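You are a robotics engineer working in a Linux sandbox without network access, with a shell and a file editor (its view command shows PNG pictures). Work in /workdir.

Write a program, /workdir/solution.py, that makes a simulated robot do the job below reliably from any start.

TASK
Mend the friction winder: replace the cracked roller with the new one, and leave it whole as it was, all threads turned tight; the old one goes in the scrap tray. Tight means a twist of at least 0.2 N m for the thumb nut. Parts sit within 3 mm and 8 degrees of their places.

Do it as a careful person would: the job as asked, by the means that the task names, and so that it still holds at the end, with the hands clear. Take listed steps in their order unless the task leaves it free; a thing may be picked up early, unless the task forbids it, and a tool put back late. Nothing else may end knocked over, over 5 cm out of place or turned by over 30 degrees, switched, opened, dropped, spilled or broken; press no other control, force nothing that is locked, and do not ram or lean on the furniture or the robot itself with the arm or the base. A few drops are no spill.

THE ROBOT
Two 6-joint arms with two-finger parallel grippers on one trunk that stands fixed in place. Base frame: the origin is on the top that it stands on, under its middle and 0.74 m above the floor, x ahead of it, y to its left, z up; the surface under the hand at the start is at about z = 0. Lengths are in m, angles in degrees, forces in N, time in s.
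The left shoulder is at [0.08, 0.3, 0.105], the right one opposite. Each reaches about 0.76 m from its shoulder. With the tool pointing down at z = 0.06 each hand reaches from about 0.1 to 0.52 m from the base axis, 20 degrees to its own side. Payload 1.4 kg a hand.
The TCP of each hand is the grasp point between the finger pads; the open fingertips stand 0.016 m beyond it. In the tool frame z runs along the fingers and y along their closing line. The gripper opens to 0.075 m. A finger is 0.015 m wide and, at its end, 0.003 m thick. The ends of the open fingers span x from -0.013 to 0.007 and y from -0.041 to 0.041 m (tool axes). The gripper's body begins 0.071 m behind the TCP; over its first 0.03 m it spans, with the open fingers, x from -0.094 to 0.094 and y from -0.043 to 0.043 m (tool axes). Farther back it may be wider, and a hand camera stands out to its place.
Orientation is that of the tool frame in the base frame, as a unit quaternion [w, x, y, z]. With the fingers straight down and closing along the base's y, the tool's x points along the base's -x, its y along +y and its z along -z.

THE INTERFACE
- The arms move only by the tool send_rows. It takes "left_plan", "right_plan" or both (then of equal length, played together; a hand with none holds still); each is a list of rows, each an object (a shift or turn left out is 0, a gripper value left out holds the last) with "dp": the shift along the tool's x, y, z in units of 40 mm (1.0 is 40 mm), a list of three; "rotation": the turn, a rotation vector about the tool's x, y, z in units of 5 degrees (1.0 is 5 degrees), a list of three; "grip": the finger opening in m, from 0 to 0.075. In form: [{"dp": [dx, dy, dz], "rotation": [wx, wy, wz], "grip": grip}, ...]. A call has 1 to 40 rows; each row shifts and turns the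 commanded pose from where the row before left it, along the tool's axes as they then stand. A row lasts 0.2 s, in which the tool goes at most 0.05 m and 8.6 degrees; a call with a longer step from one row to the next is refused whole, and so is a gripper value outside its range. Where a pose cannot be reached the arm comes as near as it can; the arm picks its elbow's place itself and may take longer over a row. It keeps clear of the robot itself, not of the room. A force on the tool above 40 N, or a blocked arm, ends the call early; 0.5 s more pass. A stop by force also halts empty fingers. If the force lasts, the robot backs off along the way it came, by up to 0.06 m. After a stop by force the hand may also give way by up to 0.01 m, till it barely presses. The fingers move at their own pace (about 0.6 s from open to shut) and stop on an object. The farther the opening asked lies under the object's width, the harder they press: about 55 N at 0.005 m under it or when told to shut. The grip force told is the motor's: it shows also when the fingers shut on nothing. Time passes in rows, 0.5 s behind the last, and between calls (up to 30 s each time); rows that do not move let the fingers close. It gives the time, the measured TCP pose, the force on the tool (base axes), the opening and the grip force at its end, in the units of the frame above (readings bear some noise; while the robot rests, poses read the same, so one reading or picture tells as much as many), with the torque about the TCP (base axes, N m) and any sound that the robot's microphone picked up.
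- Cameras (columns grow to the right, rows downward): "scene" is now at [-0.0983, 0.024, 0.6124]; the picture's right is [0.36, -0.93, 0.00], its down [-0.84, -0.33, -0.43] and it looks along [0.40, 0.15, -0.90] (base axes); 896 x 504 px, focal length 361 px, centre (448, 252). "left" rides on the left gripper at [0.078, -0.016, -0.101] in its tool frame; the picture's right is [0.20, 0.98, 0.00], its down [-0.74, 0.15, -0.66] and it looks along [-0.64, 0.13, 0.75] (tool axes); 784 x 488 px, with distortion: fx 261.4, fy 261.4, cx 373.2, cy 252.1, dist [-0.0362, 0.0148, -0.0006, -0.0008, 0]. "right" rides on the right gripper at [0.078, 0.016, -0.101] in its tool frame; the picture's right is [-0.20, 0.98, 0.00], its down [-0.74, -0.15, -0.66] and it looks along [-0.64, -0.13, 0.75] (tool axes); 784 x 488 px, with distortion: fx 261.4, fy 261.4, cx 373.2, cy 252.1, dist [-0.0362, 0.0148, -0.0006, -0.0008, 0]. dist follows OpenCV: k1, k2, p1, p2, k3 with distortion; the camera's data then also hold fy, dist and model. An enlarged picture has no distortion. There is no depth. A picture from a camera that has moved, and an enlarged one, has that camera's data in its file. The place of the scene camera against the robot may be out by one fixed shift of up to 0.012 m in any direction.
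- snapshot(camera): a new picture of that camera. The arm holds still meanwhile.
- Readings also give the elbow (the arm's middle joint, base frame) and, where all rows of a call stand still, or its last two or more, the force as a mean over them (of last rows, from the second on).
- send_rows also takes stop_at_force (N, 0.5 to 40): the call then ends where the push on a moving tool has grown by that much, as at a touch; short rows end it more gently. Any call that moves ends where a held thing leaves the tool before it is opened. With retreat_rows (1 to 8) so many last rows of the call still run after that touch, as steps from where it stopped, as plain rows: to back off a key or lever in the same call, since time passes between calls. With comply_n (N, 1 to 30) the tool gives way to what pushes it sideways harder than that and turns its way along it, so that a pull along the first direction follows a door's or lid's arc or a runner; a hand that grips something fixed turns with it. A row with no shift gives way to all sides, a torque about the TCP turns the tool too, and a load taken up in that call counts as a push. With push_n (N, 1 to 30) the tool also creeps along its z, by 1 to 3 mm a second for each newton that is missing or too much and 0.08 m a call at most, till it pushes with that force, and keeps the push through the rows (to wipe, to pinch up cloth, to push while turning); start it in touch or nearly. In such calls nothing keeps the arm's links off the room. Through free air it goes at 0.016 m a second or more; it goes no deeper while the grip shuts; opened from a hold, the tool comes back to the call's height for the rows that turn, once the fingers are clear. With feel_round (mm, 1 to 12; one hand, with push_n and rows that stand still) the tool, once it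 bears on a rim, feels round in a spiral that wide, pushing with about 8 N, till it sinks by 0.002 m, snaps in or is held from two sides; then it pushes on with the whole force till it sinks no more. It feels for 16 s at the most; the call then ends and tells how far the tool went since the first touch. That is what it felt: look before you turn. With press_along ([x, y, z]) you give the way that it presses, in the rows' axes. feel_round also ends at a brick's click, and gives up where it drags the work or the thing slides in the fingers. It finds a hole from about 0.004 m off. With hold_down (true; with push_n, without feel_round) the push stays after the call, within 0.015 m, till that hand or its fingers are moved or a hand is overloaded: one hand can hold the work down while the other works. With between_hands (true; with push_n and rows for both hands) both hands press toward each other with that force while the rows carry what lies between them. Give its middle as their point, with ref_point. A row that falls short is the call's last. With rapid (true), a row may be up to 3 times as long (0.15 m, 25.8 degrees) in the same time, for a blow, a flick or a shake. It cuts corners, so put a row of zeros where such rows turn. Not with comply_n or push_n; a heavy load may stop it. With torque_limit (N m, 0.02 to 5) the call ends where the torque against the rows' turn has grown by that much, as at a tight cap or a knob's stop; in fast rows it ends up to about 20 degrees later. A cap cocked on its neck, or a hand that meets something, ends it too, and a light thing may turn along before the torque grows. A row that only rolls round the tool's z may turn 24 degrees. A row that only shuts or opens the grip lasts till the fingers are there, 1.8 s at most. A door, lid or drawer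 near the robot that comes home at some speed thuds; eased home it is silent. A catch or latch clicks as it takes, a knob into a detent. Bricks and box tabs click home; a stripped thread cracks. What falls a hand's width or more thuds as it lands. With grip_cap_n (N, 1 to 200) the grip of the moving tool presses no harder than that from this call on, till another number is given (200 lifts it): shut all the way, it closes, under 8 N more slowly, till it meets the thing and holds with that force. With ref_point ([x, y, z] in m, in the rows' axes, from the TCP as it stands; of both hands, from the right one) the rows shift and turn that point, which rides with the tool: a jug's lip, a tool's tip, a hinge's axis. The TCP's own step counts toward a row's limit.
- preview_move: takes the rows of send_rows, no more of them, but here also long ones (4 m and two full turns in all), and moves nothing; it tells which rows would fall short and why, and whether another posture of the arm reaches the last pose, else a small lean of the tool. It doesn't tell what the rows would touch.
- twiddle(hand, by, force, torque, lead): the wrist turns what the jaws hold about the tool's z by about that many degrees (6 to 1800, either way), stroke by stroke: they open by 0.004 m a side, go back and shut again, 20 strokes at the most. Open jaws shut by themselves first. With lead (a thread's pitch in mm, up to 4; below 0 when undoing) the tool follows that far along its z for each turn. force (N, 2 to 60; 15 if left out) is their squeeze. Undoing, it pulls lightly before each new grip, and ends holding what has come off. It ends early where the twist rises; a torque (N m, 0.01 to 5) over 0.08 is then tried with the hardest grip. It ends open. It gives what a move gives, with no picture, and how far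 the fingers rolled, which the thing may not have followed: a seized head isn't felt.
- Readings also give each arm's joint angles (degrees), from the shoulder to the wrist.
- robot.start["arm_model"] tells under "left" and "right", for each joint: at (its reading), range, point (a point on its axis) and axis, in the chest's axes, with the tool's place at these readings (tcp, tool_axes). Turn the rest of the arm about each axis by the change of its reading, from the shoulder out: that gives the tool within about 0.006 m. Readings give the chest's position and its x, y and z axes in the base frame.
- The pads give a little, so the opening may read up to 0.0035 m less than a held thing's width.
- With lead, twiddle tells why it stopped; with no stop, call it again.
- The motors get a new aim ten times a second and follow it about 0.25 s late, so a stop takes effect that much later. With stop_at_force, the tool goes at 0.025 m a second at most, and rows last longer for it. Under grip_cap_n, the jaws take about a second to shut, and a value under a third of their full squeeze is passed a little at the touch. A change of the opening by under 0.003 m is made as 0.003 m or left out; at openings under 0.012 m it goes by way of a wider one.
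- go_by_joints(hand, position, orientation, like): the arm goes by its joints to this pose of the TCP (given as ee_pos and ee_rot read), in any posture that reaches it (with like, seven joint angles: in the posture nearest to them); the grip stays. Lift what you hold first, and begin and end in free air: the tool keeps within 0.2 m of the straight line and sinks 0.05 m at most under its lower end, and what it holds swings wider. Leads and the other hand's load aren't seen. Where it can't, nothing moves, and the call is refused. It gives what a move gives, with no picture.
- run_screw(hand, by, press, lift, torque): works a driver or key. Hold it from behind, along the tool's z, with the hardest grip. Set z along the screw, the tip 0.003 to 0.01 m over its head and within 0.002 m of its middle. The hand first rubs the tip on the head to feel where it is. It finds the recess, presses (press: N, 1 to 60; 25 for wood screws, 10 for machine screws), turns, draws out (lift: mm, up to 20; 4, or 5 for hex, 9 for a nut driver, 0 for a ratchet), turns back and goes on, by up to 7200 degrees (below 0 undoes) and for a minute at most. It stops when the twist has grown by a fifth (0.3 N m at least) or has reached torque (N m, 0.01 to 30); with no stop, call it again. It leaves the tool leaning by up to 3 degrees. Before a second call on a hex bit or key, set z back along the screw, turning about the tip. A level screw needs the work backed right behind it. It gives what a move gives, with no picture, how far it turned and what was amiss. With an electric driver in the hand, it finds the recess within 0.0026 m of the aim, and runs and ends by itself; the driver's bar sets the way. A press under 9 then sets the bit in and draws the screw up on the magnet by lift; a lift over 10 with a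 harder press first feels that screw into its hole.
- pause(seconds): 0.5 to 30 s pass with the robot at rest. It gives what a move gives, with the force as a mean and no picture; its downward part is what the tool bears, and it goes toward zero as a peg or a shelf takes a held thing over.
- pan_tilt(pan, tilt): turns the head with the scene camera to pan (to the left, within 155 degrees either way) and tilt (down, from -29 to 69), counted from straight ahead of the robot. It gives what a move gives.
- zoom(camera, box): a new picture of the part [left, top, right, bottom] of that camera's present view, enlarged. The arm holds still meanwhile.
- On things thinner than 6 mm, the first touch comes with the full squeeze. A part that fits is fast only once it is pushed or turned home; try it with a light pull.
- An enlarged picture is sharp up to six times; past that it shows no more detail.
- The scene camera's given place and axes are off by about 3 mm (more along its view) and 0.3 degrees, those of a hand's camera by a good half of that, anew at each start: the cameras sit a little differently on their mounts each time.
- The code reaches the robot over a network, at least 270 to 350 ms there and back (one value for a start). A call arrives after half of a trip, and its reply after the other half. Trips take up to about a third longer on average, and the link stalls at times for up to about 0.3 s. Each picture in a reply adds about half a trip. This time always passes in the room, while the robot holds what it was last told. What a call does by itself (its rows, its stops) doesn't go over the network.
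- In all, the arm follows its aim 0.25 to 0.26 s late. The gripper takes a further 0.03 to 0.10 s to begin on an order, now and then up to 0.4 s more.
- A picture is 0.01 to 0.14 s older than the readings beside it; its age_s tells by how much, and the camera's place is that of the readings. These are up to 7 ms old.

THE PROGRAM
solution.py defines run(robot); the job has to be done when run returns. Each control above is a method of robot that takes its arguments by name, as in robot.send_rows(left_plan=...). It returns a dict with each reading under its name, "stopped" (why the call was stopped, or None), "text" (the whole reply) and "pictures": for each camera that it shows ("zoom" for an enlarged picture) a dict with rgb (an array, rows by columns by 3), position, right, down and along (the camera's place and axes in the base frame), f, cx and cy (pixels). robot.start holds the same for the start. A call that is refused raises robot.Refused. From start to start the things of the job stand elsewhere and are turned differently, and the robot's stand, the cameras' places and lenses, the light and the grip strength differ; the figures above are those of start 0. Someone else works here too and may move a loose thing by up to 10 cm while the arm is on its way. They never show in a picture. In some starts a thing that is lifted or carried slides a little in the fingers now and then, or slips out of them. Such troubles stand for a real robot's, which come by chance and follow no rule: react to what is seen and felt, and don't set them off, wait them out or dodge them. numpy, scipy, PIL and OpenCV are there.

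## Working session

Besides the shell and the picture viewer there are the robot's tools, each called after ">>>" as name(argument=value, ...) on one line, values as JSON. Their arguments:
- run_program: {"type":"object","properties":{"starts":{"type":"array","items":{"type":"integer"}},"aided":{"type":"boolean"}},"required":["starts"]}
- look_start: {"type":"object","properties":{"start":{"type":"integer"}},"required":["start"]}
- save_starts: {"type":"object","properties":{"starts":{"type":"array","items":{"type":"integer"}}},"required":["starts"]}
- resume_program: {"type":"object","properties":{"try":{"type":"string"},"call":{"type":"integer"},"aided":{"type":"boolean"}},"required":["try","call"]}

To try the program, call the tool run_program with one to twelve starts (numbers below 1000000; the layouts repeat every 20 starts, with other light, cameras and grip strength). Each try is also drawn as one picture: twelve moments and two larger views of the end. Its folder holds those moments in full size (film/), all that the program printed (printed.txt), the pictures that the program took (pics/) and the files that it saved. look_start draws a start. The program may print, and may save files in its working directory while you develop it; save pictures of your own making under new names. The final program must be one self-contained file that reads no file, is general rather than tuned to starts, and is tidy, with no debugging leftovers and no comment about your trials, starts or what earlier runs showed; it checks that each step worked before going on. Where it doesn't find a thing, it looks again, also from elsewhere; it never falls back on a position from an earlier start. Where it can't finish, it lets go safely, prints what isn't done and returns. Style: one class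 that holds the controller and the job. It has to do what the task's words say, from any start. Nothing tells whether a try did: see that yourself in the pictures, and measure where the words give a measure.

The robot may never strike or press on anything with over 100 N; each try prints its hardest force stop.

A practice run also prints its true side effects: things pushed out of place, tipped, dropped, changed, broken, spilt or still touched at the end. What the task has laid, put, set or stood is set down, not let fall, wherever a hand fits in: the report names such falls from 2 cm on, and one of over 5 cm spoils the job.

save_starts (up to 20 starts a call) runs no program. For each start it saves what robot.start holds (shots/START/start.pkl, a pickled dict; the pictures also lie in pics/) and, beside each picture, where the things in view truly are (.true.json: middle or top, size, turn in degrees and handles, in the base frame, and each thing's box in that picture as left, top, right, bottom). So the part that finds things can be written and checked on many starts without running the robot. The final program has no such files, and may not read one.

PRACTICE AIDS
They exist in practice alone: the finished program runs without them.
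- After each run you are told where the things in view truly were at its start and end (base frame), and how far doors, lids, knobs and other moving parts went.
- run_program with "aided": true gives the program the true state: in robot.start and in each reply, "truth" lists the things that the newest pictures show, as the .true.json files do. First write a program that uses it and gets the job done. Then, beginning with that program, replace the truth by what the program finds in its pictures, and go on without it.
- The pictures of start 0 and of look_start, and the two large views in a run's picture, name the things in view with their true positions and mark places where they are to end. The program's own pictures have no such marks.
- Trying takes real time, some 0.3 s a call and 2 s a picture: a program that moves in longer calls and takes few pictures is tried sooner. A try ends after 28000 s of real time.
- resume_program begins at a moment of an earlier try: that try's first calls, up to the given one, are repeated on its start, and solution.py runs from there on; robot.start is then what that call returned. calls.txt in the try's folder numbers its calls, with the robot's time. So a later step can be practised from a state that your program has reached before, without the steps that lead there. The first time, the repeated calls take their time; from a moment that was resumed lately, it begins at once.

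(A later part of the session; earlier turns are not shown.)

>>> run_program(starts=[20,21,23,24,26,28,30,33,34,35,36,39], aided=true)

```text
start 20: the program ran to its end; ended at 684 s after 375 calls; force stops 0; side effects: winder roller is still touched; picture: runs/023_start20/film.png
truly, at the start (base frame, m): drive wheel middle [0.27, 0.17, 0.04], turned -90.0 degrees; new roller middle [0.205, 0.355, 0.015], turned -102.0 degrees; bridge bar middle [0.27, 0.14, 0.044], turned -90.0 degrees; thumb nut middle [0.27, 0.242, 0.056], turned -90.0 degrees; thumb nut middle [0.27, 0.038, 0.056], turned -90.0 degrees; winder crank middle [0.27, 0.184, 0.077], turned -90.0 degrees; yarn cone middle [0.27, 0.096, 0.086], turned -90.0 degrees; winder scrap top [0.236, -0.122, 0.004], turned -67.0 degrees; yellow t-shirt middle [0.428, -0.386, 0.032], its own corners (two of the hem, then the upper outer ends) [[0.349, -0.39, 0.001], [0.421, -0.382, 0.001], [0.477, -0.484, 0.001], [0.373, -0.309, 0.001]], the middle of its top edge [0.512, -0.408, 0.005], 20% lying open; leaflet middle [0.53, 0.368, 0.133], turned -90.0 degrees; winder base middle [0.27, 0.14, 0.032], turned -90.0 degrees; spares tray middle [0.205, 0.355, 0.006], turned -102.0 degrees; scrap tray middle [0.236, -0.122, 0.014], turned -67.0 degrees
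truly, at the end (base frame, m): drive wheel middle [0.271, 0.17, 0.04], turned -90.0 degrees; new roller middle [0.204, 0.356, 0.027], turned -102.0 degrees; bridge bar middle [0.405, 0.12, 0.004], turned -75.0 degrees; thumb nut middle [0.292, 0.314, 0.008], turned 12.0 degrees; thumb nut middle [0.309, -0.023, 0.008], turned -16.0 degrees; winder crank middle [0.171, 0.202, 0.022], turned -104.0 degrees; yarn cone middle [0.153, 0.105, 0.037], turned 166.0 degrees; cracked roller middle [0.242, -0.129, 0.015], turned -68.0 degrees; winder scrap top [0.236, -0.122, 0.004], turned -67.0 degrees; spares tray middle [0.205, 0.355, 0.006], turned -102.0 degrees; winder base middle [0.271, 0.14, 0.032], turned -90.0 degrees; leaflet middle [0.53, 0.368, 0.133], turned -90.0 degrees; yellow t-shirt middle [0.428, -0.386, 0.032], its own corners (two of the hem, then the upper outer ends) [[0.349, -0.39, 0.001], [0.421, -0.382, 0.001], [0.477, -0.484, 0.001], [0.373, -0.309, 0.001]], the middle of its top edge [0.512, -0.408, 0.005], 20% lying open
y", line 1287, in g
    try: r = f(s, *a, **k)
             ~^^^^^^^^^^^^
  File "solution.py", line 1151, in fit
    pushed = part.shape in (CONE, CRANK)
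             ^^^^^^^^^^^^^^^^^^^^^^^^^^^
ValueError: The truth value of an array with more than one element is ambiguous. Use a.any() or a.all()

start 21: the program ran to its end; ended at 600 s after 314 calls; force stops 0; side effects: none; picture: runs/023_start21/film.png
truly, at the start (base frame, m): drive wheel middle [0.27, 0.22, 0.04], turned -90.0 degrees; bridge bar middle [0.27, 0.19, 0.044], turned -90.0 degrees; thumb nut middle [0.27, 0.292, 0.056], turned -90.0 degrees; thumb nut middle [0.27, 0.088, 0.056], turned -90.0 degrees; winder crank middle [0.27, 0.234, 0.077], turned -90.0 degrees; yarn cone middle [0.27, 0.146, 0.086], turned -90.0 degrees; winder scrap top [0.267, -0.075, 0.004], turned -97.0 degrees; yellow t-shirt middle [0.428, -0.336, 0.032], its own corners (two of the hem, then the upper outer ends) [[0.349, -0.34, 0.001], [0.421, -0.332, 0.001], [0.477, -0.434, 0.001], [0.373, -0.259, 0.001]], the middle of its top edge [0.512, -0.358, 0.005], 20% lying open; winder base middle [0.27, 0.19, 0.032], turned -90.0 degrees; leaflet middle [0.536, 0.485, 0.133], turned -93.0 degrees; spares tray middle [0.199, 0.416, 0.006], turned -98.0 degrees; scrap tray middle [0.267, -0.075, 0.014], turned -97.0 degrees; yarn guide middle [0.787, 0.342, 0.224], slid to -0.0 (shut 0.0, open 0.012)
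truly, at the end (base frame, m): drive wheel middle [0.268, 0.219, 0.04], turned -93.0 degrees; new roller middle [0.199, 0.416, 0.015], turned -98.0 degrees; bridge bar middle [0.195, 0.185, 0.011], turned -89.0 degrees; thumb nut middle [0.27, 0.352, 0.008], turned 103.0 degrees; thumb nut middle [0.288, 0.032, 0.008], turned 13.0 degrees; winder crank middle [0.372, 0.237, 0.022], turned -60.0 degrees; yarn cone middle [0.143, 0.143, 0.037], turned -118.0 degrees; cracked roller middle [0.269, 0.146, 0.025], turned -89.0 degrees; winder scrap top [0.267, -0.075, 0.004], turned -97.0 degrees; spares tray middle [0.199, 0.416, 0.006], turned -98.0 degrees; winder base middle [0.268, 0.189, 0.032], turned -89.0 degrees; leaflet middle [0.536, 0.485, 0.133], turned -93.0 degrees; yellow t-shirt middle [0.428, -0.336, 0.032], its own corners (two of the hem, then the upper outer ends) [[0.349, -0.34, 0.001], [0.421, -0.332, 0.001], [0.477, -0.434, 0.001], [0.373, -0.259, 0.001]], the middle of its top edge [0.512, -0.358, 0.005], 20% lying open
truly, parts that move: yarn guide slides from 0 (shut) to 12 (open) mm: -0 at the start, -0 to -0 on the way, -0 at the end
Mishap: the bar has left the fingers.
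Mishap: the hand can't get at the bar.
Mishap: the left hand was held up: out of reach.
Mishap: the left hand was held up: out of reach.
Mishap: the left hand was held up: out of reach.
Mishap: the left hand was held up: out of reach.
       ~~~~^^^
  File "solution.py", line 1309, in body
    m.persist(step,m.parts[n]); m.checkpoint('%02d'%i)
    ~~~~~~~~~^^^^^^^^^^^^^^^^^
  File "solution.py", line 1201, in persist
    raise RuntimeError("the same step failed again and again")
RuntimeError: the same step failed again and again

start 23: the program ran to its end; ended at 676 s after 354 calls; force stops 0; side effects: none; picture: runs/023_start23/film.png
truly, at the start (base frame, m): drive wheel middle [0.22, 0.17, 0.04], turned -90.0 degrees; new roller middle [0.212, 0.363, 0.015], turned -103.0 degrees; bridge bar middle [0.22, 0.14, 0.044], turned -90.0 degrees; thumb nut middle [0.22, 0.242, 0.056], turned -90.0 degrees; thumb nut middle [0.22, 0.038, 0.056], turned -90.0 degrees; winder crank middle [0.22, 0.184, 0.077], turned -90.0 degrees; yarn cone middle [0.22, 0.096, 0.086], turned -90.0 degrees; winder scrap top [0.217, -0.115, 0.004], turned -98.0 degrees; yellow t-shirt middle [0.378, -0.386, 0.032], its own corners (two of the hem, then the upper outer ends) [[0.299, -0.39, 0.001], [0.371, -0.382, 0.001], [0.427, -0.484, 0.001], [0.323, -0.309, 0.001]], the middle of its top edge [0.462, -0.408, 0.005], 20% lying open; leaflet middle [0.53, 0.299, 0.133], turned -96.0 degrees; spares tray middle [0.212, 0.363, 0.006], turned -103.0 degrees; winder base middle [0.22, 0.14, 0.032], turned -90.0 degrees; scrap tray middle [0.217, -0.115, 0.014], turned -98.0 degrees; mini skein middle [0.81, -0.3, 0.037], turned -70.0 degrees
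truly, at the end (base frame, m): drive wheel middle [0.219, 0.169, 0.04], turned -89.0 degrees; new roller middle [0.212, 0.363, 0.015], turned -103.0 degrees; bridge bar middle [0.348, 0.15, 0.004], turned 91.0 degrees; thumb nut middle [0.288, 0.3, 0.008], turned 7.0 degrees; thumb nut middle [0.155, -0.025, 0.008], turned 90.0 degrees; winder crank middle [0.103, 0.167, 0.022], turned -14.0 degrees; yarn cone middle [0.101, 0.087, 0.037], turned -44.0 degrees; cracked roller middle [0.223, -0.122, 0.015], turned -69.0 degrees; winder scrap top [0.217, -0.115, 0.004], turned -98.0 degrees; spares tray middle [0.212, 0.363, 0.006], turned -103.0 degrees; leaflet middle [0.53, 0.299, 0.133], turned -96.0 degrees; winder base middle [0.22, 0.139, 0.032], turned -89.0 degrees; yellow t-shirt middle [0.378, -0.386, 0.032], its own corners (two of the hem, then the upper outer ends) [[0.299, -0.39, 0.001], [0.371, -0.382, 0.001], [0.427, -0.484, 0.001], [0.323, -0.309, 0.001]], the middle of its top edge [0.462, -0.408, 0.005], 20% lying open; scrap tray middle [0.217, -0.115, 0.014], turned -98.0 degrees
Mishap: there is no clear way for the hand.
Mishap: the left hand was held up: out of reach.
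Mishap: the left hand was held up: out of reach.
Mishap: the left hand was held up: out of reach.
Mishap: the left hand was held up: out of reach.
Mishap: the left hand was held up: out of reach.
Mishap: the left hand was held up: out of reach.
       ~~~~^^^
  File "solution.py", line 1309, in body
    m.persist(step,m.parts[n]); m.checkpoint('%02d'%i)
    ~~~~~~~~~^^^^^^^^^^^^^^^^^
  File "solution.py", line 1201, in persist
    raise RuntimeError("the same step failed again and again")
RuntimeError: the same step failed again and again

start 24: the program ran to its end; ended at 177 s after 96 calls; force stops 0; side effects: none; picture: runs/023_start24/film.png
truly, at the start (base frame, m): drive wheel middle [0.27, 0.22, 0.04], turned -90.0 degrees; bridge bar middle [0.27, 0.19, 0.044], turned -90.0 degrees; thumb nut middle [0.27, 0.292, 0.056], turned -90.0 degrees; thumb nut middle [0.27, 0.088, 0.056], turned -90.0 degrees; winder crank middle [0.27, 0.234, 0.077], turned -90.0 degrees; yarn cone middle [0.27, 0.146, 0.086], turned -90.0 degrees; winder scrap top [0.193, -0.04, 0.004], turned -113.0 degrees; yellow t-shirt middle [0.428, -0.336, 0.032], its own corners (two of the hem, then the upper outer ends) [[0.349, -0.34, 0.001], [0.421, -0.332, 0.001], [0.477, -0.434, 0.001], [0.373, -0.259, 0.001]], the middle of its top edge [0.512, -0.358, 0.005], 20% lying open; leaflet middle [0.591, 0.351, 0.133], turned -92.0 degrees; winder base middle [0.27, 0.19, 0.032], turned -90.0 degrees; spares tray middle [0.211, 0.433, 0.006], turned -76.0 degrees; scrap tray middle [0.193, -0.04, 0.014], turned -113.0 degrees
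truly, at the end (base frame, m): drive wheel middle [0.27, 0.22, 0.04], turned -90.0 degrees; bridge bar middle [0.27, 0.19, 0.044], turned -90.0 degrees; thumb nut middle [0.27, 0.292, 0.056], turned -90.0 degrees; thumb nut middle [0.27, 0.088, 0.056], turned -90.0 degrees; winder crank middle [0.27, 0.234, 0.077], turned -90.0 degrees; yarn cone middle [0.27, 0.146, 0.086], turned -90.0 degrees; winder scrap top [0.193, -0.04, 0.004], turned -113.0 degrees; winder base middle [0.27, 0.19, 0.032], turned -90.0 degrees; scrap tray middle [0.193, -0.04, 0.014], turned -113.0 degrees; spares tray middle [0.211, 0.433, 0.006], turned -76.0 degrees; leaflet middle [0.591, 0.351, 0.133], turned -92.0 degrees; yellow t-shirt middle [0.428, -0.336, 0.032], its own corners (two of the hem, then the upper outer ends) [[0.349, -0.34, 0.001], [0.421, -0.332, 0.001], [0.477, -0.434, 0.001], [0.373, -0.259, 0.001]], the middle of its top edge [0.512, -0.358, 0.005], 20% lying open
Mishap: the winder isn't where it was.
Mishap: the winder isn't where it was.
Mishap: the winder isn't where it was.
Mishap: the winder isn't where it was.
Mishap: the winder isn't where it was.
Mishap: the winder isn't where it was.
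       ~~~~^^^
  File "solution.py", line 1309, in body
    m.persist(step,m.parts[n]); m.checkpoint('%02d'%i)
    ~~~~~~~~~^^^^^^^^^^^^^^^^^
  File "solution.py", line 1201, in persist
    raise RuntimeError("the same step failed again and again")
RuntimeError: the same step failed again and again

start 26: the program ran to its end; ended at 659 s after 367 calls; force stops 0; side effects: winder roller is still touched; picture: runs/023_start26/film.png
truly, at the start (base frame, m): drive wheel middle [0.27, 0.17, 0.04], turned -90.0 degrees; new roller middle [0.198, 0.372, 0.015], turned -103.0 degrees; bridge bar middle [0.27, 0.14, 0.044], turned -90.0 degrees; thumb nut middle [0.27, 0.242, 0.056], turned -90.0 degrees; thumb nut middle [0.27, 0.038, 0.056], turned -90.0 degrees; winder crank middle [0.27, 0.184, 0.077], turned -90.0 degrees; yarn cone middle [0.27, 0.096, 0.086], turned -90.0 degrees; winder scrap top [0.252, -0.106, 0.004], turned -64.0 degrees; yellow t-shirt middle [0.428, -0.386, 0.032], its own corners (two of the hem, then the upper outer ends) [[0.349, -0.39, 0.001], [0.421, -0.382, 0.001], [0.477, -0.484, 0.001], [0.373, -0.309, 0.001]], the middle of its top edge [0.512, -0.408, 0.005], 20% lying open; leaflet middle [0.527, 0.351, 0.133], turned -92.0 degrees; winder base middle [0.27, 0.14, 0.032], turned -90.0 degrees; spares tray middle [0.198, 0.372, 0.006], turned -103.0 degrees; scrap tray middle [0.252, -0.106, 0.014], turned -64.0 degrees; yarn guide middle [0.787, 0.292, 0.224], slid to -0.0 (shut 0.0, open 0.012)
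truly, at the end (base frame, m): drive wheel middle [0.268, 0.169, 0.04], turned -89.0 degrees; new roller middle [0.197, 0.371, 0.027], turned -103.0 degrees; bridge bar middle [0.398, 0.004, 0.004], turned 76.0 degrees; thumb nut middle [0.269, 0.309, 0.008], turned 11.0 degrees; thumb nut middle [0.329, -0.026, 0.008], turned -1.0 degrees; winder crank middle [0.145, 0.184, 0.022], turned 1.0 degrees; yarn cone middle [0.145, 0.101, 0.037], turned -104.0 degrees; cracked roller middle [0.256, -0.11, 0.015], turned -62.0 degrees; winder scrap top [0.252, -0.106, 0.004], turned -64.0 degrees; spares tray middle [0.198, 0.372, 0.006], turned -103.0 degrees; winder base middle [0.269, 0.139, 0.032], turned -89.0 degrees; leaflet middle [0.527, 0.351, 0.133], turned -92.0 degrees; yellow t-shirt middle [0.428, -0.386, 0.032], its own corners (two of the hem, then the upper outer ends) [[0.349, -0.39, 0.001], [0.421, -0.382, 0.001], [0.477, -0.484, 0.001], [0.373, -0.309, 0.001]], the middle of its top edge [0.512, -0.408, 0.005], 20% lying open
truly, parts that move: yarn guide slides from 0 (shut) to 12 (open) mm: -0 at the start, -0 to -0 on the way, -0 at the end
y", line 1287, in g
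    try: r = f(s, *a, **k)
             ~^^^^^^^^^^^^
  File "solution.py", line 1151, in fit
    pushed = part.shape in (CONE, CRANK)
             ^^^^^^^^^^^^^^^^^^^^^^^^^^^
ValueError: The truth value of an array with more than one element is ambiguous. Use a.any() or a.all()

start 28: the program ran to its end; ended at 642 s after 361 calls; force stops 0; side effects: winder roller is still touched; picture: runs/023_start28/film.png
truly, at the start (base frame, m): drive wheel middle [0.22, 0.17, 0.04], turned -90.0 degrees; new roller middle [0.206, 0.351, 0.015], turned -77.0 degrees; bridge bar middle [0.22, 0.14, 0.044], turned -90.0 degrees; thumb nut middle [0.22, 0.242, 0.056], turned -90.0 degrees; thumb nut middle [0.22, 0.038, 0.056], turned -90.0 degrees; winder crank middle [0.22, 0.184, 0.077], turned -90.0 degrees; yarn cone middle [0.22, 0.096, 0.086], turned -90.0 degrees; winder scrap top [0.198, -0.114, 0.004], turned -109.0 degrees; yellow t-shirt middle [0.378, -0.386, 0.032], its own corners (two of the hem, then the upper outer ends) [[0.299, -0.39, 0.001], [0.371, -0.382, 0.001], [0.427, -0.484, 0.001], [0.323, -0.309, 0.001]], the middle of its top edge [0.462, -0.408, 0.005], 20% lying open; leaflet middle [0.528, 0.441, 0.133], turned -91.0 degrees; spares tray middle [0.206, 0.351, 0.006], turned -77.0 degrees; winder base middle [0.22, 0.14, 0.032], turned -90.0 degrees; scrap tray middle [0.198, -0.114, 0.014], turned -109.0 degrees; mini skein middle [0.81, -0.3, 0.037], turned -70.0 degrees
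truly, at the end (base frame, m): drive wheel middle [0.221, 0.17, 0.04], turned -91.0 degrees; new roller middle [0.205, 0.35, 0.027], turned -77.0 degrees; bridge bar middle [0.367, 0.109, 0.004], turned 75.0 degrees; thumb nut middle [0.311, 0.29, 0.008], turned 11.0 degrees; thumb nut middle [0.24, -0.018, 0.008], turned 12.0 degrees; winder crank middle [0.316, 0.189, 0.022], turned -75.0 degrees; yarn cone middle [0.101, 0.095, 0.037], turned -90.0 degrees; cracked roller middle [0.204, -0.126, 0.015], turned -71.0 degrees; winder scrap top [0.198, -0.114, 0.004], turned -109.0 degrees; spares tray middle [0.206, 0.351, 0.006], turned -77.0 degrees; winder base middle [0.22, 0.14, 0.032], turned -90.0 degrees; yellow t-shirt middle [0.378, -0.386, 0.032], its own corners (two of the hem, then the upper outer ends) [[0.299, -0.39, 0.001], [0.371, -0.382, 0.001], [0.427, -0.484, 0.001], [0.323, -0.309, 0.001]], the middle of its top edge [0.462, -0.408, 0.005], 20% lying open; leaflet middle [0.528, 0.441, 0.133], turned -91.0 degrees; scrap tray middle [0.198, -0.114, 0.014], turned -109.0 degrees
y", line 1287, in g
    try: r = f(s, *a, **k)
             ~^^^^^^^^^^^^
  File "solution.py", line 1151, in fit
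    pushed = part.shape in (CONE, CRANK)
             ^^^^^^^^^^^^^^^^^^^^^^^^^^^
ValueError: The truth value of an array with more than one element is ambiguous. Use a.any() or a.all()

start 30: the program ran to its end; ended at 175 s after 96 calls; force stops 0; side effects: none; picture: runs/023_start30/film.png
truly, at the start (base frame, m): drive wheel middle [0.27, 0.22, 0.04], turned -90.0 degrees; bridge bar middle [0.27, 0.19, 0.044], turned -90.0 degrees; thumb nut middle [0.27, 0.292, 0.056], turned -90.0 degrees; thumb nut middle [0.27, 0.088, 0.056], turned -90.0 degrees; winder crank middle [0.27, 0.234, 0.077], turned -90.0 degrees; yarn cone middle [0.27, 0.146, 0.086], turned -90.0 degrees; winder scrap top [0.285, -0.076, 0.004], turned -84.0 degrees; yellow t-shirt middle [0.428, -0.336, 0.032], its own corners (two of the hem, then the upper outer ends) [[0.349, -0.34, 0.001], [0.421, -0.332, 0.001], [0.477, -0.434, 0.001], [0.373, -0.259, 0.001]], the middle of its top edge [0.512, -0.358, 0.005], 20% lying open; leaflet middle [0.553, 0.36, 0.133], turned -85.0 degrees; winder base middle [0.27, 0.19, 0.032], turned -90.0 degrees; spares tray middle [0.216, 0.415, 0.006], turned -112.0 degrees; scrap tray middle [0.285, -0.076, 0.014], turned -84.0 degrees; yarn guide middle [0.787, 0.342, 0.224], slid to -0.0 (shut 0.0, open 0.012)
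truly, at the end (base frame, m): drive wheel middle [0.27, 0.22, 0.04], turned -90.0 degrees; bridge bar middle [0.27, 0.19, 0.044], turned -90.0 degrees; thumb nut middle [0.27, 0.292, 0.056], turned -90.0 degrees; thumb nut middle [0.27, 0.088, 0.056], turned -90.0 degrees; winder crank middle [0.27, 0.234, 0.077], turned -90.0 degrees; yarn cone middle [0.27, 0.146, 0.086], turned -90.0 degrees; winder scrap top [0.285, -0.076, 0.004], turned -84.0 degrees; winder base middle [0.27, 0.19, 0.032], turned -90.0 degrees; scrap tray middle [0.285, -0.076, 0.014], turned -84.0 degrees; spares tray middle [0.216, 0.415, 0.006], turned -112.0 degrees; leaflet middle [0.553, 0.36, 0.133], turned -85.0 degrees; yellow t-shirt middle [0.428, -0.336, 0.032], its own corners (two of the hem, then the upper outer ends) [[0.349, -0.34, 0.001], [0.421, -0.332, 0.001], [0.477, -0.434, 0.001], [0.373, -0.259, 0.001]], the middle of its top edge [0.512, -0.358, 0.005], 20% lying open
truly, parts that move: yarn guide slides from 0 (shut) to 12 (open) mm: -0 at the start, -0 to -0 on the way, -0 at the end
Mishap: the winder isn't where it was.
Mishap: the winder isn't where it was.
Mishap: the winder isn't where it was.
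Mishap: the winder isn't where it was.
Mishap: the winder isn't where it was.
Mishap: the winder isn't where it was.
       ~~~~^^^
  File "solution.py", line 1309, in body
    m.persist(step,m.parts[n]); m.checkpoint('%02d'%i)
    ~~~~~~~~~^^^^^^^^^^^^^^^^^
  File "solution.py", line 1201, in persist
    raise RuntimeError("the same step failed again and again")
RuntimeError: the same step failed again and again

start 33: the program ran to its end; ended at 660 s after 364 calls; force stops 0; side effects: winder roller is still touched; picture: runs/023_start33/film.png
truly, at the start (base frame, m): drive wheel middle [0.27, 0.17, 0.04], turned -90.0 degrees; new roller middle [0.228, 0.384, 0.015], turned -126.0 degrees; bridge bar middle [0.27, 0.14, 0.044], turned -90.0 degrees; thumb nut middle [0.27, 0.242, 0.056], turned -90.0 degrees; thumb nut middle [0.27, 0.038, 0.056], turned -90.0 degrees; winder crank middle [0.27, 0.184, 0.077], turned -90.0 degrees; yarn cone middle [0.27, 0.096, 0.086], turned -90.0 degrees; winder scrap top [0.233, -0.109, 0.004], turned -96.0 degrees; yellow t-shirt middle [0.428, -0.386, 0.032], its own corners (two of the hem, then the upper outer ends) [[0.349, -0.39, 0.001], [0.421, -0.382, 0.001], [0.477, -0.484, 0.001], [0.373, -0.309, 0.001]], the middle of its top edge [0.512, -0.408, 0.005], 20% lying open; leaflet middle [0.528, 0.425, 0.133], turned -98.0 degrees; spares tray middle [0.228, 0.384, 0.006], turned -126.0 degrees; winder base middle [0.27, 0.14, 0.032], turned -90.0 degrees; scrap tray middle [0.233, -0.109, 0.014], turned -96.0 degrees
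truly, at the end (base frame, m): drive wheel middle [0.27, 0.171, 0.04], turned -90.0 degrees; new roller middle [0.229, 0.385, 0.029], turned -126.0 degrees; bridge bar middle [0.338, 0.402, 0.004], turned 104.0 degrees; thumb nut middle [0.271, 0.305, 0.008], turned 10.0 degrees; thumb nut middle [0.369, 0.038, 0.008], turned 43.0 degrees; winder crank middle [0.146, 0.175, 0.022], turned -15.0 degrees; yarn cone middle [0.144, 0.096, 0.037], turned -120.0 degrees; cracked roller middle [0.237, -0.113, 0.015], turned -67.0 degrees; winder scrap top [0.233, -0.109, 0.004], turned -96.0 degrees; spares tray middle [0.228, 0.384, 0.006], turned -126.0 degrees; winder base middle [0.27, 0.14, 0.032], turned -90.0 degrees; leaflet middle [0.528, 0.425, 0.133], turned -98.0 degrees; yellow t-shirt middle [0.428, -0.386, 0.032], its own corners (two of the hem, then the upper outer ends) [[0.349, -0.39, 0.001], [0.421, -0.382, 0.001], [0.477, -0.484, 0.001], [0.373, -0.309, 0.001]], the middle of its top edge [0.512, -0.408, 0.005], 20% lying open
y", line 1287, in g
    try: r = f(s, *a, **k)
             ~^^^^^^^^^^^^
  File "solution.py", line 1151, in fit
    pushed = part.shape in (CONE, CRANK)
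             ^^^^^^^^^^^^^^^^^^^^^^^^^^^
ValueError: The truth value of an array with more than one element is ambiguous. Use a.any() or a.all()

start 34: the program ran to its end; ended at 681 s after 366 calls; force stops 0; side effects: winder roller is still touched; picture: runs/023_start34/film.png
truly, at the start (base frame, m): drive wheel middle [0.27, 0.07, 0.04], turned -90.0 degrees; new roller middle [0.276, 0.262, 0.015], turned -122.0 degrees; bridge bar middle [0.27, 0.04, 0.044], turned -90.0 degrees; thumb nut middle [0.27, 0.142, 0.056], turned -90.0 degrees; thumb nut middle [0.27, -0.062, 0.056], turned -90.0 degrees; winder crank middle [0.27, 0.084, 0.077], turned -90.0 degrees; yarn cone middle [0.27, -0.004, 0.086], turned -90.0 degrees; winder scrap top [0.287, -0.201, 0.004], turned -54.0 degrees; leaflet middle [0.53, 0.242, 0.133], turned -86.0 degrees; spares tray middle [0.276, 0.262, 0.006], turned -122.0 degrees; scrap tray middle [0.287, -0.201, 0.014], turned -54.0 degrees; yellow t-shirt middle [0.428, -0.486, 0.032], its own corners (two of the hem, then the upper outer ends) [[0.349, -0.49, 0.001], [0.421, -0.482, 0.001], [0.477, -0.584, 0.001], [0.373, -0.409, 0.001]], the middle of its top edge [0.512, -0.508, 0.005], 20% lying open; winder base middle [0.27, 0.04, 0.032], turned -90.0 degrees; yarn guide middle [0.787, 0.192, 0.224], slid to -0.0 (shut 0.0, open 0.012)
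truly, at the end (base frame, m): drive wheel middle [0.269, 0.07, 0.04], turned -90.0 degrees; new roller middle [0.273, 0.263, 0.027], turned -121.0 degrees; bridge bar middle [0.117, 0.174, 0.004], turned -120.0 degrees; thumb nut middle [0.201, 0.201, 0.008], turned 13.0 degrees; thumb nut middle [0.228, -0.122, 0.008], turned -91.0 degrees; winder crank middle [0.158, 0.102, 0.022], turned -60.0 degrees; yarn cone middle [0.145, -0.008, 0.037], turned -151.0 degrees; cracked roller middle [0.298, -0.219, 0.015], turned -66.0 degrees; winder scrap top [0.287, -0.201, 0.004], turned -54.0 degrees; spares tray middle [0.276, 0.262, 0.006], turned -122.0 degrees; winder base middle [0.269, 0.04, 0.032], turned -90.0 degrees; leaflet middle [0.53, 0.242, 0.133], turned -86.0 degrees; yellow t-shirt middle [0.428, -0.486, 0.032], its own corners (two of the hem, then the upper outer ends) [[0.349, -0.49, 0.001], [0.421, -0.482, 0.001], [0.477, -0.584, 0.001], [0.373, -0.409, 0.001]], the middle of its top edge [0.512, -0.508, 0.005], 20% lying open; scrap tray middle [0.287, -0.201, 0.014], turned -54.0 degrees
truly, parts that move: yarn guide slides from 0 (shut) to 12 (open) mm: -0 at the start, -0 to -0 on the way, -0 at the end
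y", line 1287, in g
    try: r = f(s, *a, **k)
             ~^^^^^^^^^^^^
  File "solution.py", line 1151, in fit
    pushed = part.shape in (CONE, CRANK)
             ^^^^^^^^^^^^^^^^^^^^^^^^^^^
ValueError: The truth value of an array with more than one element is ambiguous. Use a.any() or a.all()

start 35: the program ran to its end; ended at 642 s after 353 calls; force stops 0; side effects: winder roller is still touched; picture: runs/023_start35/film.png
truly, at the start (base frame, m): drive wheel middle [0.22, 0.22, 0.04], turned -90.0 degrees; bridge bar middle [0.22, 0.19, 0.044], turned -90.0 degrees; thumb nut middle [0.22, 0.292, 0.056], turned -90.0 degrees; thumb nut middle [0.22, 0.088, 0.056], turned -90.0 degrees; winder crank middle [0.22, 0.234, 0.077], turned -90.0 degrees; yarn cone middle [0.22, 0.146, 0.086], turned -90.0 degrees; winder scrap top [0.178, -0.035, 0.004], turned 163.0 degrees; yellow t-shirt middle [0.378, -0.336, 0.032], its own corners (two of the hem, then the upper outer ends) [[0.299, -0.34, 0.001], [0.371, -0.332, 0.001], [0.427, -0.434, 0.001], [0.323, -0.259, 0.001]], the middle of its top edge [0.462, -0.358, 0.005], 20% lying open; leaflet middle [0.553, 0.355, 0.133], turned -89.0 degrees; winder base middle [0.22, 0.19, 0.032], turned -90.0 degrees; spares tray middle [0.188, 0.425, 0.006], turned -71.0 degrees; scrap tray middle [0.178, -0.035, 0.014], turned 163.0 degrees; mini skein middle [0.81, -0.25, 0.037], turned -70.0 degrees
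truly, at the end (base frame, m): drive wheel middle [0.218, 0.219, 0.04], turned -90.0 degrees; new roller middle [0.188, 0.424, 0.027], turned -71.0 degrees; bridge bar middle [0.383, 0.274, 0.004], turned 106.0 degrees; thumb nut middle [0.273, 0.356, 0.008], turned -1.0 degrees; thumb nut middle [0.289, 0.021, 0.008], turned 1.0 degrees; winder crank middle [0.322, 0.243, 0.022], turned -105.0 degrees; yarn cone middle [0.343, 0.133, 0.037], turned -60.0 degrees; cracked roller middle [0.182, -0.036, 0.015], turned -71.0 degrees; winder scrap top [0.178, -0.035, 0.004], turned 163.0 degrees; spares tray middle [0.188, 0.425, 0.006], turned -71.0 degrees; winder base middle [0.218, 0.189, 0.032], turned -89.0 degrees; yellow t-shirt middle [0.378, -0.336, 0.032], its own corners (two of the hem, then the upper outer ends) [[0.299, -0.34, 0.001], [0.371, -0.332, 0.001], [0.427, -0.434, 0.001], [0.323, -0.259, 0.001]], the middle of its top edge [0.462, -0.358, 0.005], 20% lying open; leaflet middle [0.553, 0.355, 0.133], turned -89.0 degrees
y", line 1287, in g
    try: r = f(s, *a, **k)
             ~^^^^^^^^^^^^
  File "solution.py", line 1151, in fit
    pushed = part.shape in (CONE, CRANK)
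             ^^^^^^^^^^^^^^^^^^^^^^^^^^^
ValueError: The truth value of an array with more than one element is ambiguous. Use a.any() or a.all()

start 36: the program ran to its end; ended at 652 s after 357 calls; force stops 0; side effects: none; picture: runs/023_start36/film.png
truly, at the start (base frame, m): drive wheel middle [0.22, 0.17, 0.04], turned -90.0 degrees; new roller middle [0.186, 0.366, 0.015], turned -95.0 degrees; bridge bar middle [0.22, 0.14, 0.044], turned -90.0 degrees; thumb nut middle [0.22, 0.242, 0.056], turned -90.0 degrees; thumb nut middle [0.22, 0.038, 0.056], turned -90.0 degrees; winder crank middle [0.22, 0.184, 0.077], turned -90.0 degrees; yarn cone middle [0.22, 0.096, 0.086], turned -90.0 degrees; winder scrap top [0.157, -0.132, 0.004], turned -70.0 degrees; yellow t-shirt middle [0.378, -0.386, 0.032], its own corners (two of the hem, then the upper outer ends) [[0.299, -0.39, 0.001], [0.371, -0.382, 0.001], [0.427, -0.484, 0.001], [0.323, -0.309, 0.001]], the middle of its top edge [0.462, -0.408, 0.005], 20% lying open; leaflet middle [0.48, 0.291, 0.133], turned -107.0 degrees; spares tray middle [0.186, 0.366, 0.006], turned -95.0 degrees; winder base middle [0.22, 0.14, 0.032], turned -90.0 degrees; scrap tray middle [0.157, -0.132, 0.014], turned -70.0 degrees; mini skein middle [0.81, -0.3, 0.037], turned -70.0 degrees
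truly, at the end (base frame, m): drive wheel middle [0.219, 0.167, 0.04], turned -89.0 degrees; new roller middle [0.186, 0.366, 0.015], turned -95.0 degrees; bridge bar middle [0.321, -0.03, 0.004], turned -119.0 degrees; thumb nut middle [0.108, 0.176, 0.008], turned -17.0 degrees; thumb nut middle [0.222, -0.032, 0.008], turned -16.0 degrees; winder crank middle [0.278, 0.33, 0.022], turned -89.0 degrees; yarn cone middle [0.096, 0.1, 0.037], turned -75.0 degrees; cracked roller middle [0.161, -0.135, 0.015], turned -77.0 degrees; winder scrap top [0.157, -0.132, 0.004], turned -70.0 degrees; spares tray middle [0.186, 0.366, 0.006], turned -95.0 degrees; leaflet middle [0.48, 0.291, 0.133], turned -107.0 degrees; winder base middle [0.219, 0.137, 0.032], turned -89.0 degrees; yellow t-shirt middle [0.378, -0.386, 0.032], its own corners (two of the hem, then the upper outer ends) [[0.299, -0.39, 0.001], [0.371, -0.382, 0.001], [0.427, -0.484, 0.001], [0.323, -0.309, 0.001]], the middle of its top edge [0.462, -0.408, 0.005], 20% lying open; scrap tray middle [0.157, -0.132, 0.014], turned -70.0 degrees
Mishap: the left hand was held up: out of reach.
Mishap: the left hand was held up: out of reach.
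Mishap: the left hand was held up: out of reach.
Mishap: the left hand was held up: out of reach.
Mishap: the left hand was held up: out of reach.
Mishap: the left hand was held up: out of reach.
       ~~~~^^^
  File "solution.py", line 1309, in body
    m.persist(step,m.parts[n]); m.checkpoint('%02d'%i)
    ~~~~~~~~~^^^^^^^^^^^^^^^^^
  File "solution.py", line 1201, in persist
    raise RuntimeError("the same step failed again and again")
RuntimeError: the same step failed again and again

start 39: the program ran to its end; ended at 636 s after 363 calls; force stops 0; side effects: winder roller is still touched; picture: runs/023_start39/film.png
truly, at the start (base frame, m): drive wheel middle [0.27, 0.17, 0.04], turned -90.0 degrees; new roller middle [0.205, 0.35, 0.015], turned -99.0 degrees; bridge bar middle [0.27, 0.14, 0.044], turned -90.0 degrees; thumb nut middle [0.27, 0.242, 0.056], turned -90.0 degrees; thumb nut middle [0.27, 0.038, 0.056], turned -90.0 degrees; winder crank middle [0.27, 0.184, 0.077], turned -90.0 degrees; yarn cone middle [0.27, 0.096, 0.086], turned -90.0 degrees; winder scrap top [0.265, -0.1, 0.004], turned -127.0 degrees; yellow t-shirt middle [0.428, -0.386, 0.032], its own corners (two of the hem, then the upper outer ends) [[0.349, -0.39, 0.001], [0.421, -0.382, 0.001], [0.477, -0.484, 0.001], [0.373, -0.309, 0.001]], the middle of its top edge [0.512, -0.408, 0.005], 20% lying open; leaflet middle [0.559, 0.429, 0.133], turned -79.0 degrees; winder base middle [0.27, 0.14, 0.032], turned -90.0 degrees; spares tray middle [0.205, 0.35, 0.006], turned -99.0 degrees; scrap tray middle [0.265, -0.1, 0.014], turned -127.0 degrees
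truly, at the end (base frame, m): drive wheel middle [0.27, 0.17, 0.04], turned -90.0 degrees; new roller middle [0.204, 0.349, 0.027], turned -99.0 degrees; bridge bar middle [0.412, 0.12, 0.004], turned 75.0 degrees; thumb nut middle [0.287, 0.315, 0.008], turned 11.0 degrees; thumb nut middle [0.204, -0.022, 0.008], turned -17.0 degrees; winder crank middle [0.371, 0.203, 0.022], turned -90.0 degrees; yarn cone middle [0.147, 0.093, 0.037], turned -120.0 degrees; cracked roller middle [0.27, -0.104, 0.015], turned -64.0 degrees; winder scrap top [0.265, -0.1, 0.004], turned -127.0 degrees; spares tray middle [0.205, 0.35, 0.006], turned -99.0 degrees; winder base middle [0.27, 0.14, 0.032], turned -90.0 degrees; yellow t-shirt middle [0.428, -0.386, 0.032], its own corners (two of the hem, then the upper outer ends) [[0.349, -0.39, 0.001], [0.421, -0.382, 0.001], [0.477, -0.484, 0.001], [0.373, -0.309, 0.001]], the middle of its top edge [0.512, -0.408, 0.005], 20% lying open; leaflet middle [0.559, 0.429, 0.133], turned -79.0 degrees
y", line 1287, in g
    try: r = f(s, *a, **k)
             ~^^^^^^^^^^^^
  File "solution.py", line 1151, in fit
    pushed = part.shape in (CONE, CRANK)
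             ^^^^^^^^^^^^^^^^^^^^^^^^^^^
ValueError: The truth value of an array with more than one element is ambiguous. Use a.any() or a.all()
```

```bash
cd /workdir; for s in 24 30; do echo == $s; grep -v '^      \.' runs/023_start$s/log.txt | head -30 | cut -c1-200; done; for s in 23 36 21; do echo == $s; grep -n -B4 -A1 MISHAP runs/023_start$s/log.txt | head -42 | cut -c1-420; done
```

```text
== 24
get_oriented
 survey
  find_winder True s v1 0.48 n1703 [-3.2  0.9 -7.1  0.  -0.3  0.1] s v1 0.88 n1696 [ 2.8 -1.  -6.6 -0.1  0.4  0.1] 
  find_tray True 
 find_fingers True s v2 0.86 n138 [-4.1 -2.1  2.9  0.1  0.1 -0. ] 
 take_bearings False s v3 0.00 n0 [0. 0. 0. 0. 0. 0.] 
 take_bearings False s v4 0.00 n0 [0. 0. 0. 0. 0. 0.] 
 take_bearings False a v5 0.00 n0 [0. 0. 0. 0. 0. 0.] s v5 0.00 n0 [0. 0. 0. 0. 0. 0.] 
CHECKPOINT cal 14
park cone
 reach_for cone
  take_bearings False a v6 0.00 n0 [0. 0. 0. 0. 0. 0.] s v6 0.00 n0 [0. 0. 0. 0. 0. 0.] 
MISHAP the winder isn't where it was
recover
 take_bearings False a v7 0.00 n0 [0. 0. 0. 0. 0. 0.] s v7 0.00 n0 [0. 0. 0. 0. 0. 0.] 
 get_oriented
  survey
   find_winder True s v9 0.88 n1696 [-1.2 -2.  -0.1  0.   0.   0.1] s v9 0.37 n1703 [-3.3 -2.  -7.3  1.   0.5 -0.5] 
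   find_tray True 
  take_bearings False s v10 0.00 n0 [0. 0. 0. 0. 0. 0.] 
  take_bearings False s v11 0.00 n0 [0. 0. 0. 0. 0. 0.] 
  take_bearings False a v12 0.00 n0 [0. 0. 0. 0. 0. 0.] s v12 0.00 n0 [0. 0. 0. 0. 0. 0.] 
park cone
 reach_for cone
  take_bearings False a v13 0.00 n0 [0. 0. 0. 0. 0. 0.] s v13 0.00 n0 [0. 0. 0. 0. 0. 0.] 
MISHAP the winder isn't where it was
recover
 take_bearings False a v14 0.00 n0 [0. 0. 0. 0. 0. 0.] s v14 0.00 n0 [0. 0. 0. 0. 0. 0.] 
 get_oriented
  survey
== 30
get_oriented
 survey
  find_winder True s v1 0.50 n1700 [-2.3  2.3 -5.2 -0.3  0.1 -0.1] s v1 0.91 n1693 [ 2.  -2.4 -4.8  0.2 -0.  -0.1] 
  find_tray True 
 find_fingers True s v2 0.87 n138 [-3.7  0.   2.3 -0.  -0.  -0. ] 
 take_bearings False s v3 0.00 n0 [0. 0. 0. 0. 0. 0.] 
 take_bearings False s v4 0.00 n0 [0. 0. 0. 0. 0. 0.] 
 take_bearings False a v5 0.00 n0 [0. 0. 0. 0. 0. 0.] s v5 0.00 n0 [0. 0. 0. 0. 0. 0.] 
CHECKPOINT cal 14
park cone
 reach_for cone
  take_bearings False a v6 0.00 n0 [0. 0. 0. 0. 0. 0.] s v6 0.00 n0 [0. 0. 0. 0. 0. 0.] 
MISHAP the winder isn't where it was
recover
 take_bearings False a v7 0.00 n0 [0. 0. 0. 0. 0. 0.] s v7 0.00 n0 [0. 0. 0. 0. 0. 0.] 
 get_oriented
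  survey
   find_winder True s v9 0.50 n1701 [-0.5  2.2 -0.7 -0.2  0.1  0. ] s v9 0.91 n1694 [-0.  -2.4 -0.   0.  -0.  -0. ] 
   find_tray True 
  take_bearings False s v10 0.00 n0 [0. 0. 0. 0. 0. 0.] 
  take_bearings False s v11 0.00 n0 [0. 0. 0. 0. 0. 0.] 
  take_bearings False a v12 0.00 n0 [0. 0. 0. 0. 0. 0.] s v12 0.00 n0 [0. 0. 0. 0. 0. 0.] 
park cone
 reach_for cone
  take_bearings False a v13 0.00 n0 [0. 0. 0. 0. 0. 0.] s v13 0.00 n0 [0. 0. 0. 0. 0. 0.] 
MISHAP the winder isn't where it was
recover
 take_bearings False a v14 0.00 n0 [0. 0. 0. 0. 0. 0.] s v14 0.00 n0 [0. 0. 0. 0. 0. 0.] 
 get_oriented
  survey
== 23
317-  locate cone-end nut True s v49 0.66 n106 [ 0.7  0.4  0.   0.  -0.3 -0. ] est [ -66.4 -161.2    8. ] lean 0.2 err [1.5 1.6 0. ] true tilt 0
318-CHECKPOINT 03 282
319-park bar
320- reach_for bar
321:MISHAP there is no clear way for the hand
322-recover
--
400-CHECKPOINT 05 348
401-fit new roller
402- seek new roller
403-      . 349 t671 n30 [ 62.7 218.7 174.2] y15.3 l3.4 lag [ 0.  0.  0. -0.  0. -0.] Fz -1 Tz -0.03 w74.9 ['left hand out of reach, approached as far as the arm can: row 30 (row 30: joint 4 at its end (1 is at the shoulder); short by 0.003 m and 3.0 degrees)']
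404:MISHAP the left hand was held up: out of reach
405-recover
406-      . 350 t672 n4 [ 63.2 219.2 175. ] y15.3 l3.4 lag [ 0.  0.  0. -0.  0. -0.] Fz -4 Tz 0.07 w74.9 ['left hand out of reach, approached as far as the arm can: row 1 (row 1: joint 4 at its end (1 is at the shoulder); short by 0.009 m and 0.0 degrees)']
407:MISHAP the left hand was held up: out of reach
408-recover
409-      . 351 t673 n4 [ 63.7 219.  175.4] y15.3 l3.6 lag [ 0.  0.  0. -0. -0.  0.] Fz -1 Tz -0.03 w74.9 ['left hand out of reach, approached as far as the arm can: row 1 (row 1: joint 4 at its end (1 is at the shoulder); short by 0.01 m and 0.0 degrees)']
410:MISHAP the left hand was held up: out of reach
411-recover
412-      . 352 t674 n4 [ 63.5 218.8 176.1] y15.2 l3.5 lag [ 0.  0.  0.  0. -0.  0.] Fz -3 Tz -0.01 w74.9 ['left hand out of reach, approached as far as the arm can: row 1 (row 1: joint 4 at its end (1 is at the shoulder); short by 0.01 m and 0.0 degrees)']
413:MISHAP the left hand was held up: out of reach
414-recover
415-      . 353 t675 n4 [ 63.5 219.3 176.2] y15.3 l3.6 lag [ 0.  0.  0. -0. -0.  0.] Fz -1 Tz -0.01 w74.9 ['left hand out of reach, approached as far as the arm can: row 1 (row 1: joint 4 at its end (1 is at the shoulder); short by 0.01 m and 0.0 degrees)']
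416:MISHAP the left hand was held up: out of reach
417-recover
418-      . 354 t676 n4 [ 63.5 219.3 176.2] y15.3 l3.6 lag [ 0.  0.  0. -0. -0.  0.] Fz -1 Tz 0.02 w74.9 ['left hand out of reach, approached as far as the arm can: row 1 (row 1: joint 4 at its end (1 is at the shoulder); short by 0.01 m and 0.0 degrees)']
419:MISHAP the left hand was held up: out of reach
420-Traceback (most recent call last):
== 36
399-CHECKPOINT 05 351
400-fit new roller
401- seek new roller
402-      . 352 t646 n32 [ 66.7 211.3 190.9] y14.9 l8.2 lag [0. 0. 0. 0. 0. 0.] Fz -0 Tz 0.02 w75.0 ['left hand out of reach, approached as far as the arm can: row 32 (row 32: joint 4 at its end (1 is at the shoulder); short by 0.011 m and 8.0 degrees)']
403:MISHAP the left hand was held up: out of reach
404-recover
405-      . 353 t648 n4 [ 66.7 211.3 190.9] y14.9 l8.2 lag [0. 0. 0. 0. 0. 0.] Fz 0 Tz 0.00 w75.0 ['left hand out of reach, approached as far as the arm can: row 1 (row 1: joint 4 at its end (1 is at the shoulder); short by 0.01 m and 0.0 degrees)']
406:MISHAP the left hand was held up: out of reach
407-recover
408-      . 354 t648 n4 [ 66.7 211.3 190.9] y14.9 l8.2 lag [0. 0. 0. 0. 0. 0.] Fz 0 Tz 0.05 w75.0 ['left hand out of reach, approached as far as the arm can: row 1 (row 1: joint 4 at its end (1 is at the shoulder); short by 0.009 m and 0.0 degrees)']
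409:MISHAP the left hand was held up: out of reach
410-recover
411-      . 355 t650 n4 [ 66.2 211.2 191. ] y14.9 l8.1 lag [ 0.  0.  0. -0.  0.  0.] Fz -1 Tz 0.00 w75.0 ['left hand out of reach, approached as far as the arm can: row 1 (row 1: joint 4 at its end (1 is at the shoulder); short by 0.01 m and 0.0 degrees)']
412:MISHAP the left hand was held up: out of reach
413-recover
414-      . 356 t651 n4 [ 66.2 211.3 191. ] y14.9 l8.1 lag [ 0.  0.  0. -0.  0.  0.] Fz 0 Tz -0.02 w75.0 ['left hand out of reach, approached as far as the arm can: row 1 (row 1: joint 4 at its end (1 is at the shoulder); short by 0.01 m and 0.0 degrees)']
415:MISHAP the left hand was held up: out of reach
416-recover
417-      . 357 t652 n4 [ 65.9 210.9 191.1] y14.8 l7.9 lag [ 0.  0.  0. -0. -0. -0.] Fz -2 Tz -0.01 w75.0 ['left hand out of reach, approached as far as the arm can: row 1 (row 1: joint 4 at its end (1 is at the shoulder); short by 0.009 m and 0.0 degrees)']
418:MISHAP the left hand was held up: out of reach
419-Traceback (most recent call last):
== 21
337-      . 299 t572 n1 [-0.6 -1.6 88.1] y-89.5 l1.1 lag [ 0.2 -0.4  2.1  0.2 -0.5 -0.2] Fz -2 Tz 0.01 w29.2 
338-  take_bearings True a v51 0.96 n490 [ 0.2  0.5 -0.3  0.5  0.1 -0.1] 
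339- check_grasp  a v52 0.95 n306 [-0.3 -0.2  0.  -0.2 -0.1  0.1] est [-0.9  1.3 75.3] lean 0.8 err [-1.  -0.7  0.3] true tilt 1
340-      . 302 t579 n27 [ 5.5 -9.7 99.9] y-66.7 l0.5 lag [ 0.  0.  0. -0.  0.  0.] Fz 0 Tz 0.00 w0.0 ['stopped in row 5 (left hand): the held thing left the tool; the commanded pose is now the measured one']
341:MISHAP the bar has left the fingers
342-recover
--
347- seek bar
348-      . 306 t587 n7 [  8.2 167.3 174.5] y15.2 l0.1 lag [ 2.8 -0.2  0.5  0.1 -0.1 -0.3] Fz -2 Tz 0.03 w75.2 
349-  take_bearings True a v54 0.85 n693 [ 0.2  0.7  0.1 -0.1  0.1  0.1] 
350-  spot bar True s v56 0.56 n553 [27.8  6.1  0.8  0.5  5.2  0.3] s v56 0.32 n510 [ 8.3 -4.7 -0.6  0.3 -0.   1.5] s v56 0.44 n606 [-3.5  6.9 -3.3 -0.3 -0.1 63.2] s v56 0.42 n606 [-2.5 16.6 -3.6 -0.4  0.1 14.7] s v56 0.56 n550 [26.4  7.1 -1.   1.   4.9 -0.3] s v56 0.42 n499 [ 19.2   4.9  -3.9  -0.3   0.  -28.8] s v56 0.43 n606 [-2.9  7.6 -2.  -0.3 -0.  62.5] s v56 0.46 n606 [-9.5  5.4  6.2 -0.5  0.3  8.9] s v57 0.15
351:MISHAP the hand can't get at the bar
352-recover
353-      . 311 t597 n4 [  9.4 166.  177.7] y15.1 l0.2 lag [ 0.  0.  0. -0.  0.  0.] Fz -3 Tz 0.05 w75.2 ['left hand out of reach, approached as far as the arm can: row 1 (row 1: joint 4 at its end (1 is at the shoulder); short by 0.007 m and 0.0 degrees)']
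354:MISHAP the left hand was held up: out of reach
355-recover
356-      . 312 t598 n4 [  9.6 166.8 177.4] y15.3 l0.2 lag [ 0.  0.  0.  0. -0.  0.] Fz -0 Tz 0.02 w75.2 ['left hand out of reach, approached as far as the arm can: row 1 (row 1: joint 4 at its end (1 is at the shoulder); short by 0.009 m and 0.0 degrees)']
357:MISHAP the left hand was held up: out of reach
358-recover
359-      . 313 t599 n4 [  9.6 167.  177.4] y15.3 l0.2 lag [ 0.  0.  0.  0. -0.  0.] Fz -1 Tz 0.05 w75.2 ['left hand out of reach, approached as far as the arm can: row 1 (row 1: joint 4 at its end (1 is at the shoulder); short by 0.009 m and 0.0 degrees)']
360:MISHAP the left hand was held up: out of reach
361-recover
362-      . 314 t600 n4 [ 10.  167.4 178.7] y15.3 l0.4 lag [ 0.  0.  0. -0. -0. -0.] Fz 2 Tz 0.01 w75.2 ['left hand out of reach, approached as far as the arm can: row 1 (row 1: joint 4 at its end (1 is at the shoulder); short by 0.01 m and 0.0 degrees)']
363:MISHAP the left hand was held up: out of reach
364-Traceback (most recent call last):
```

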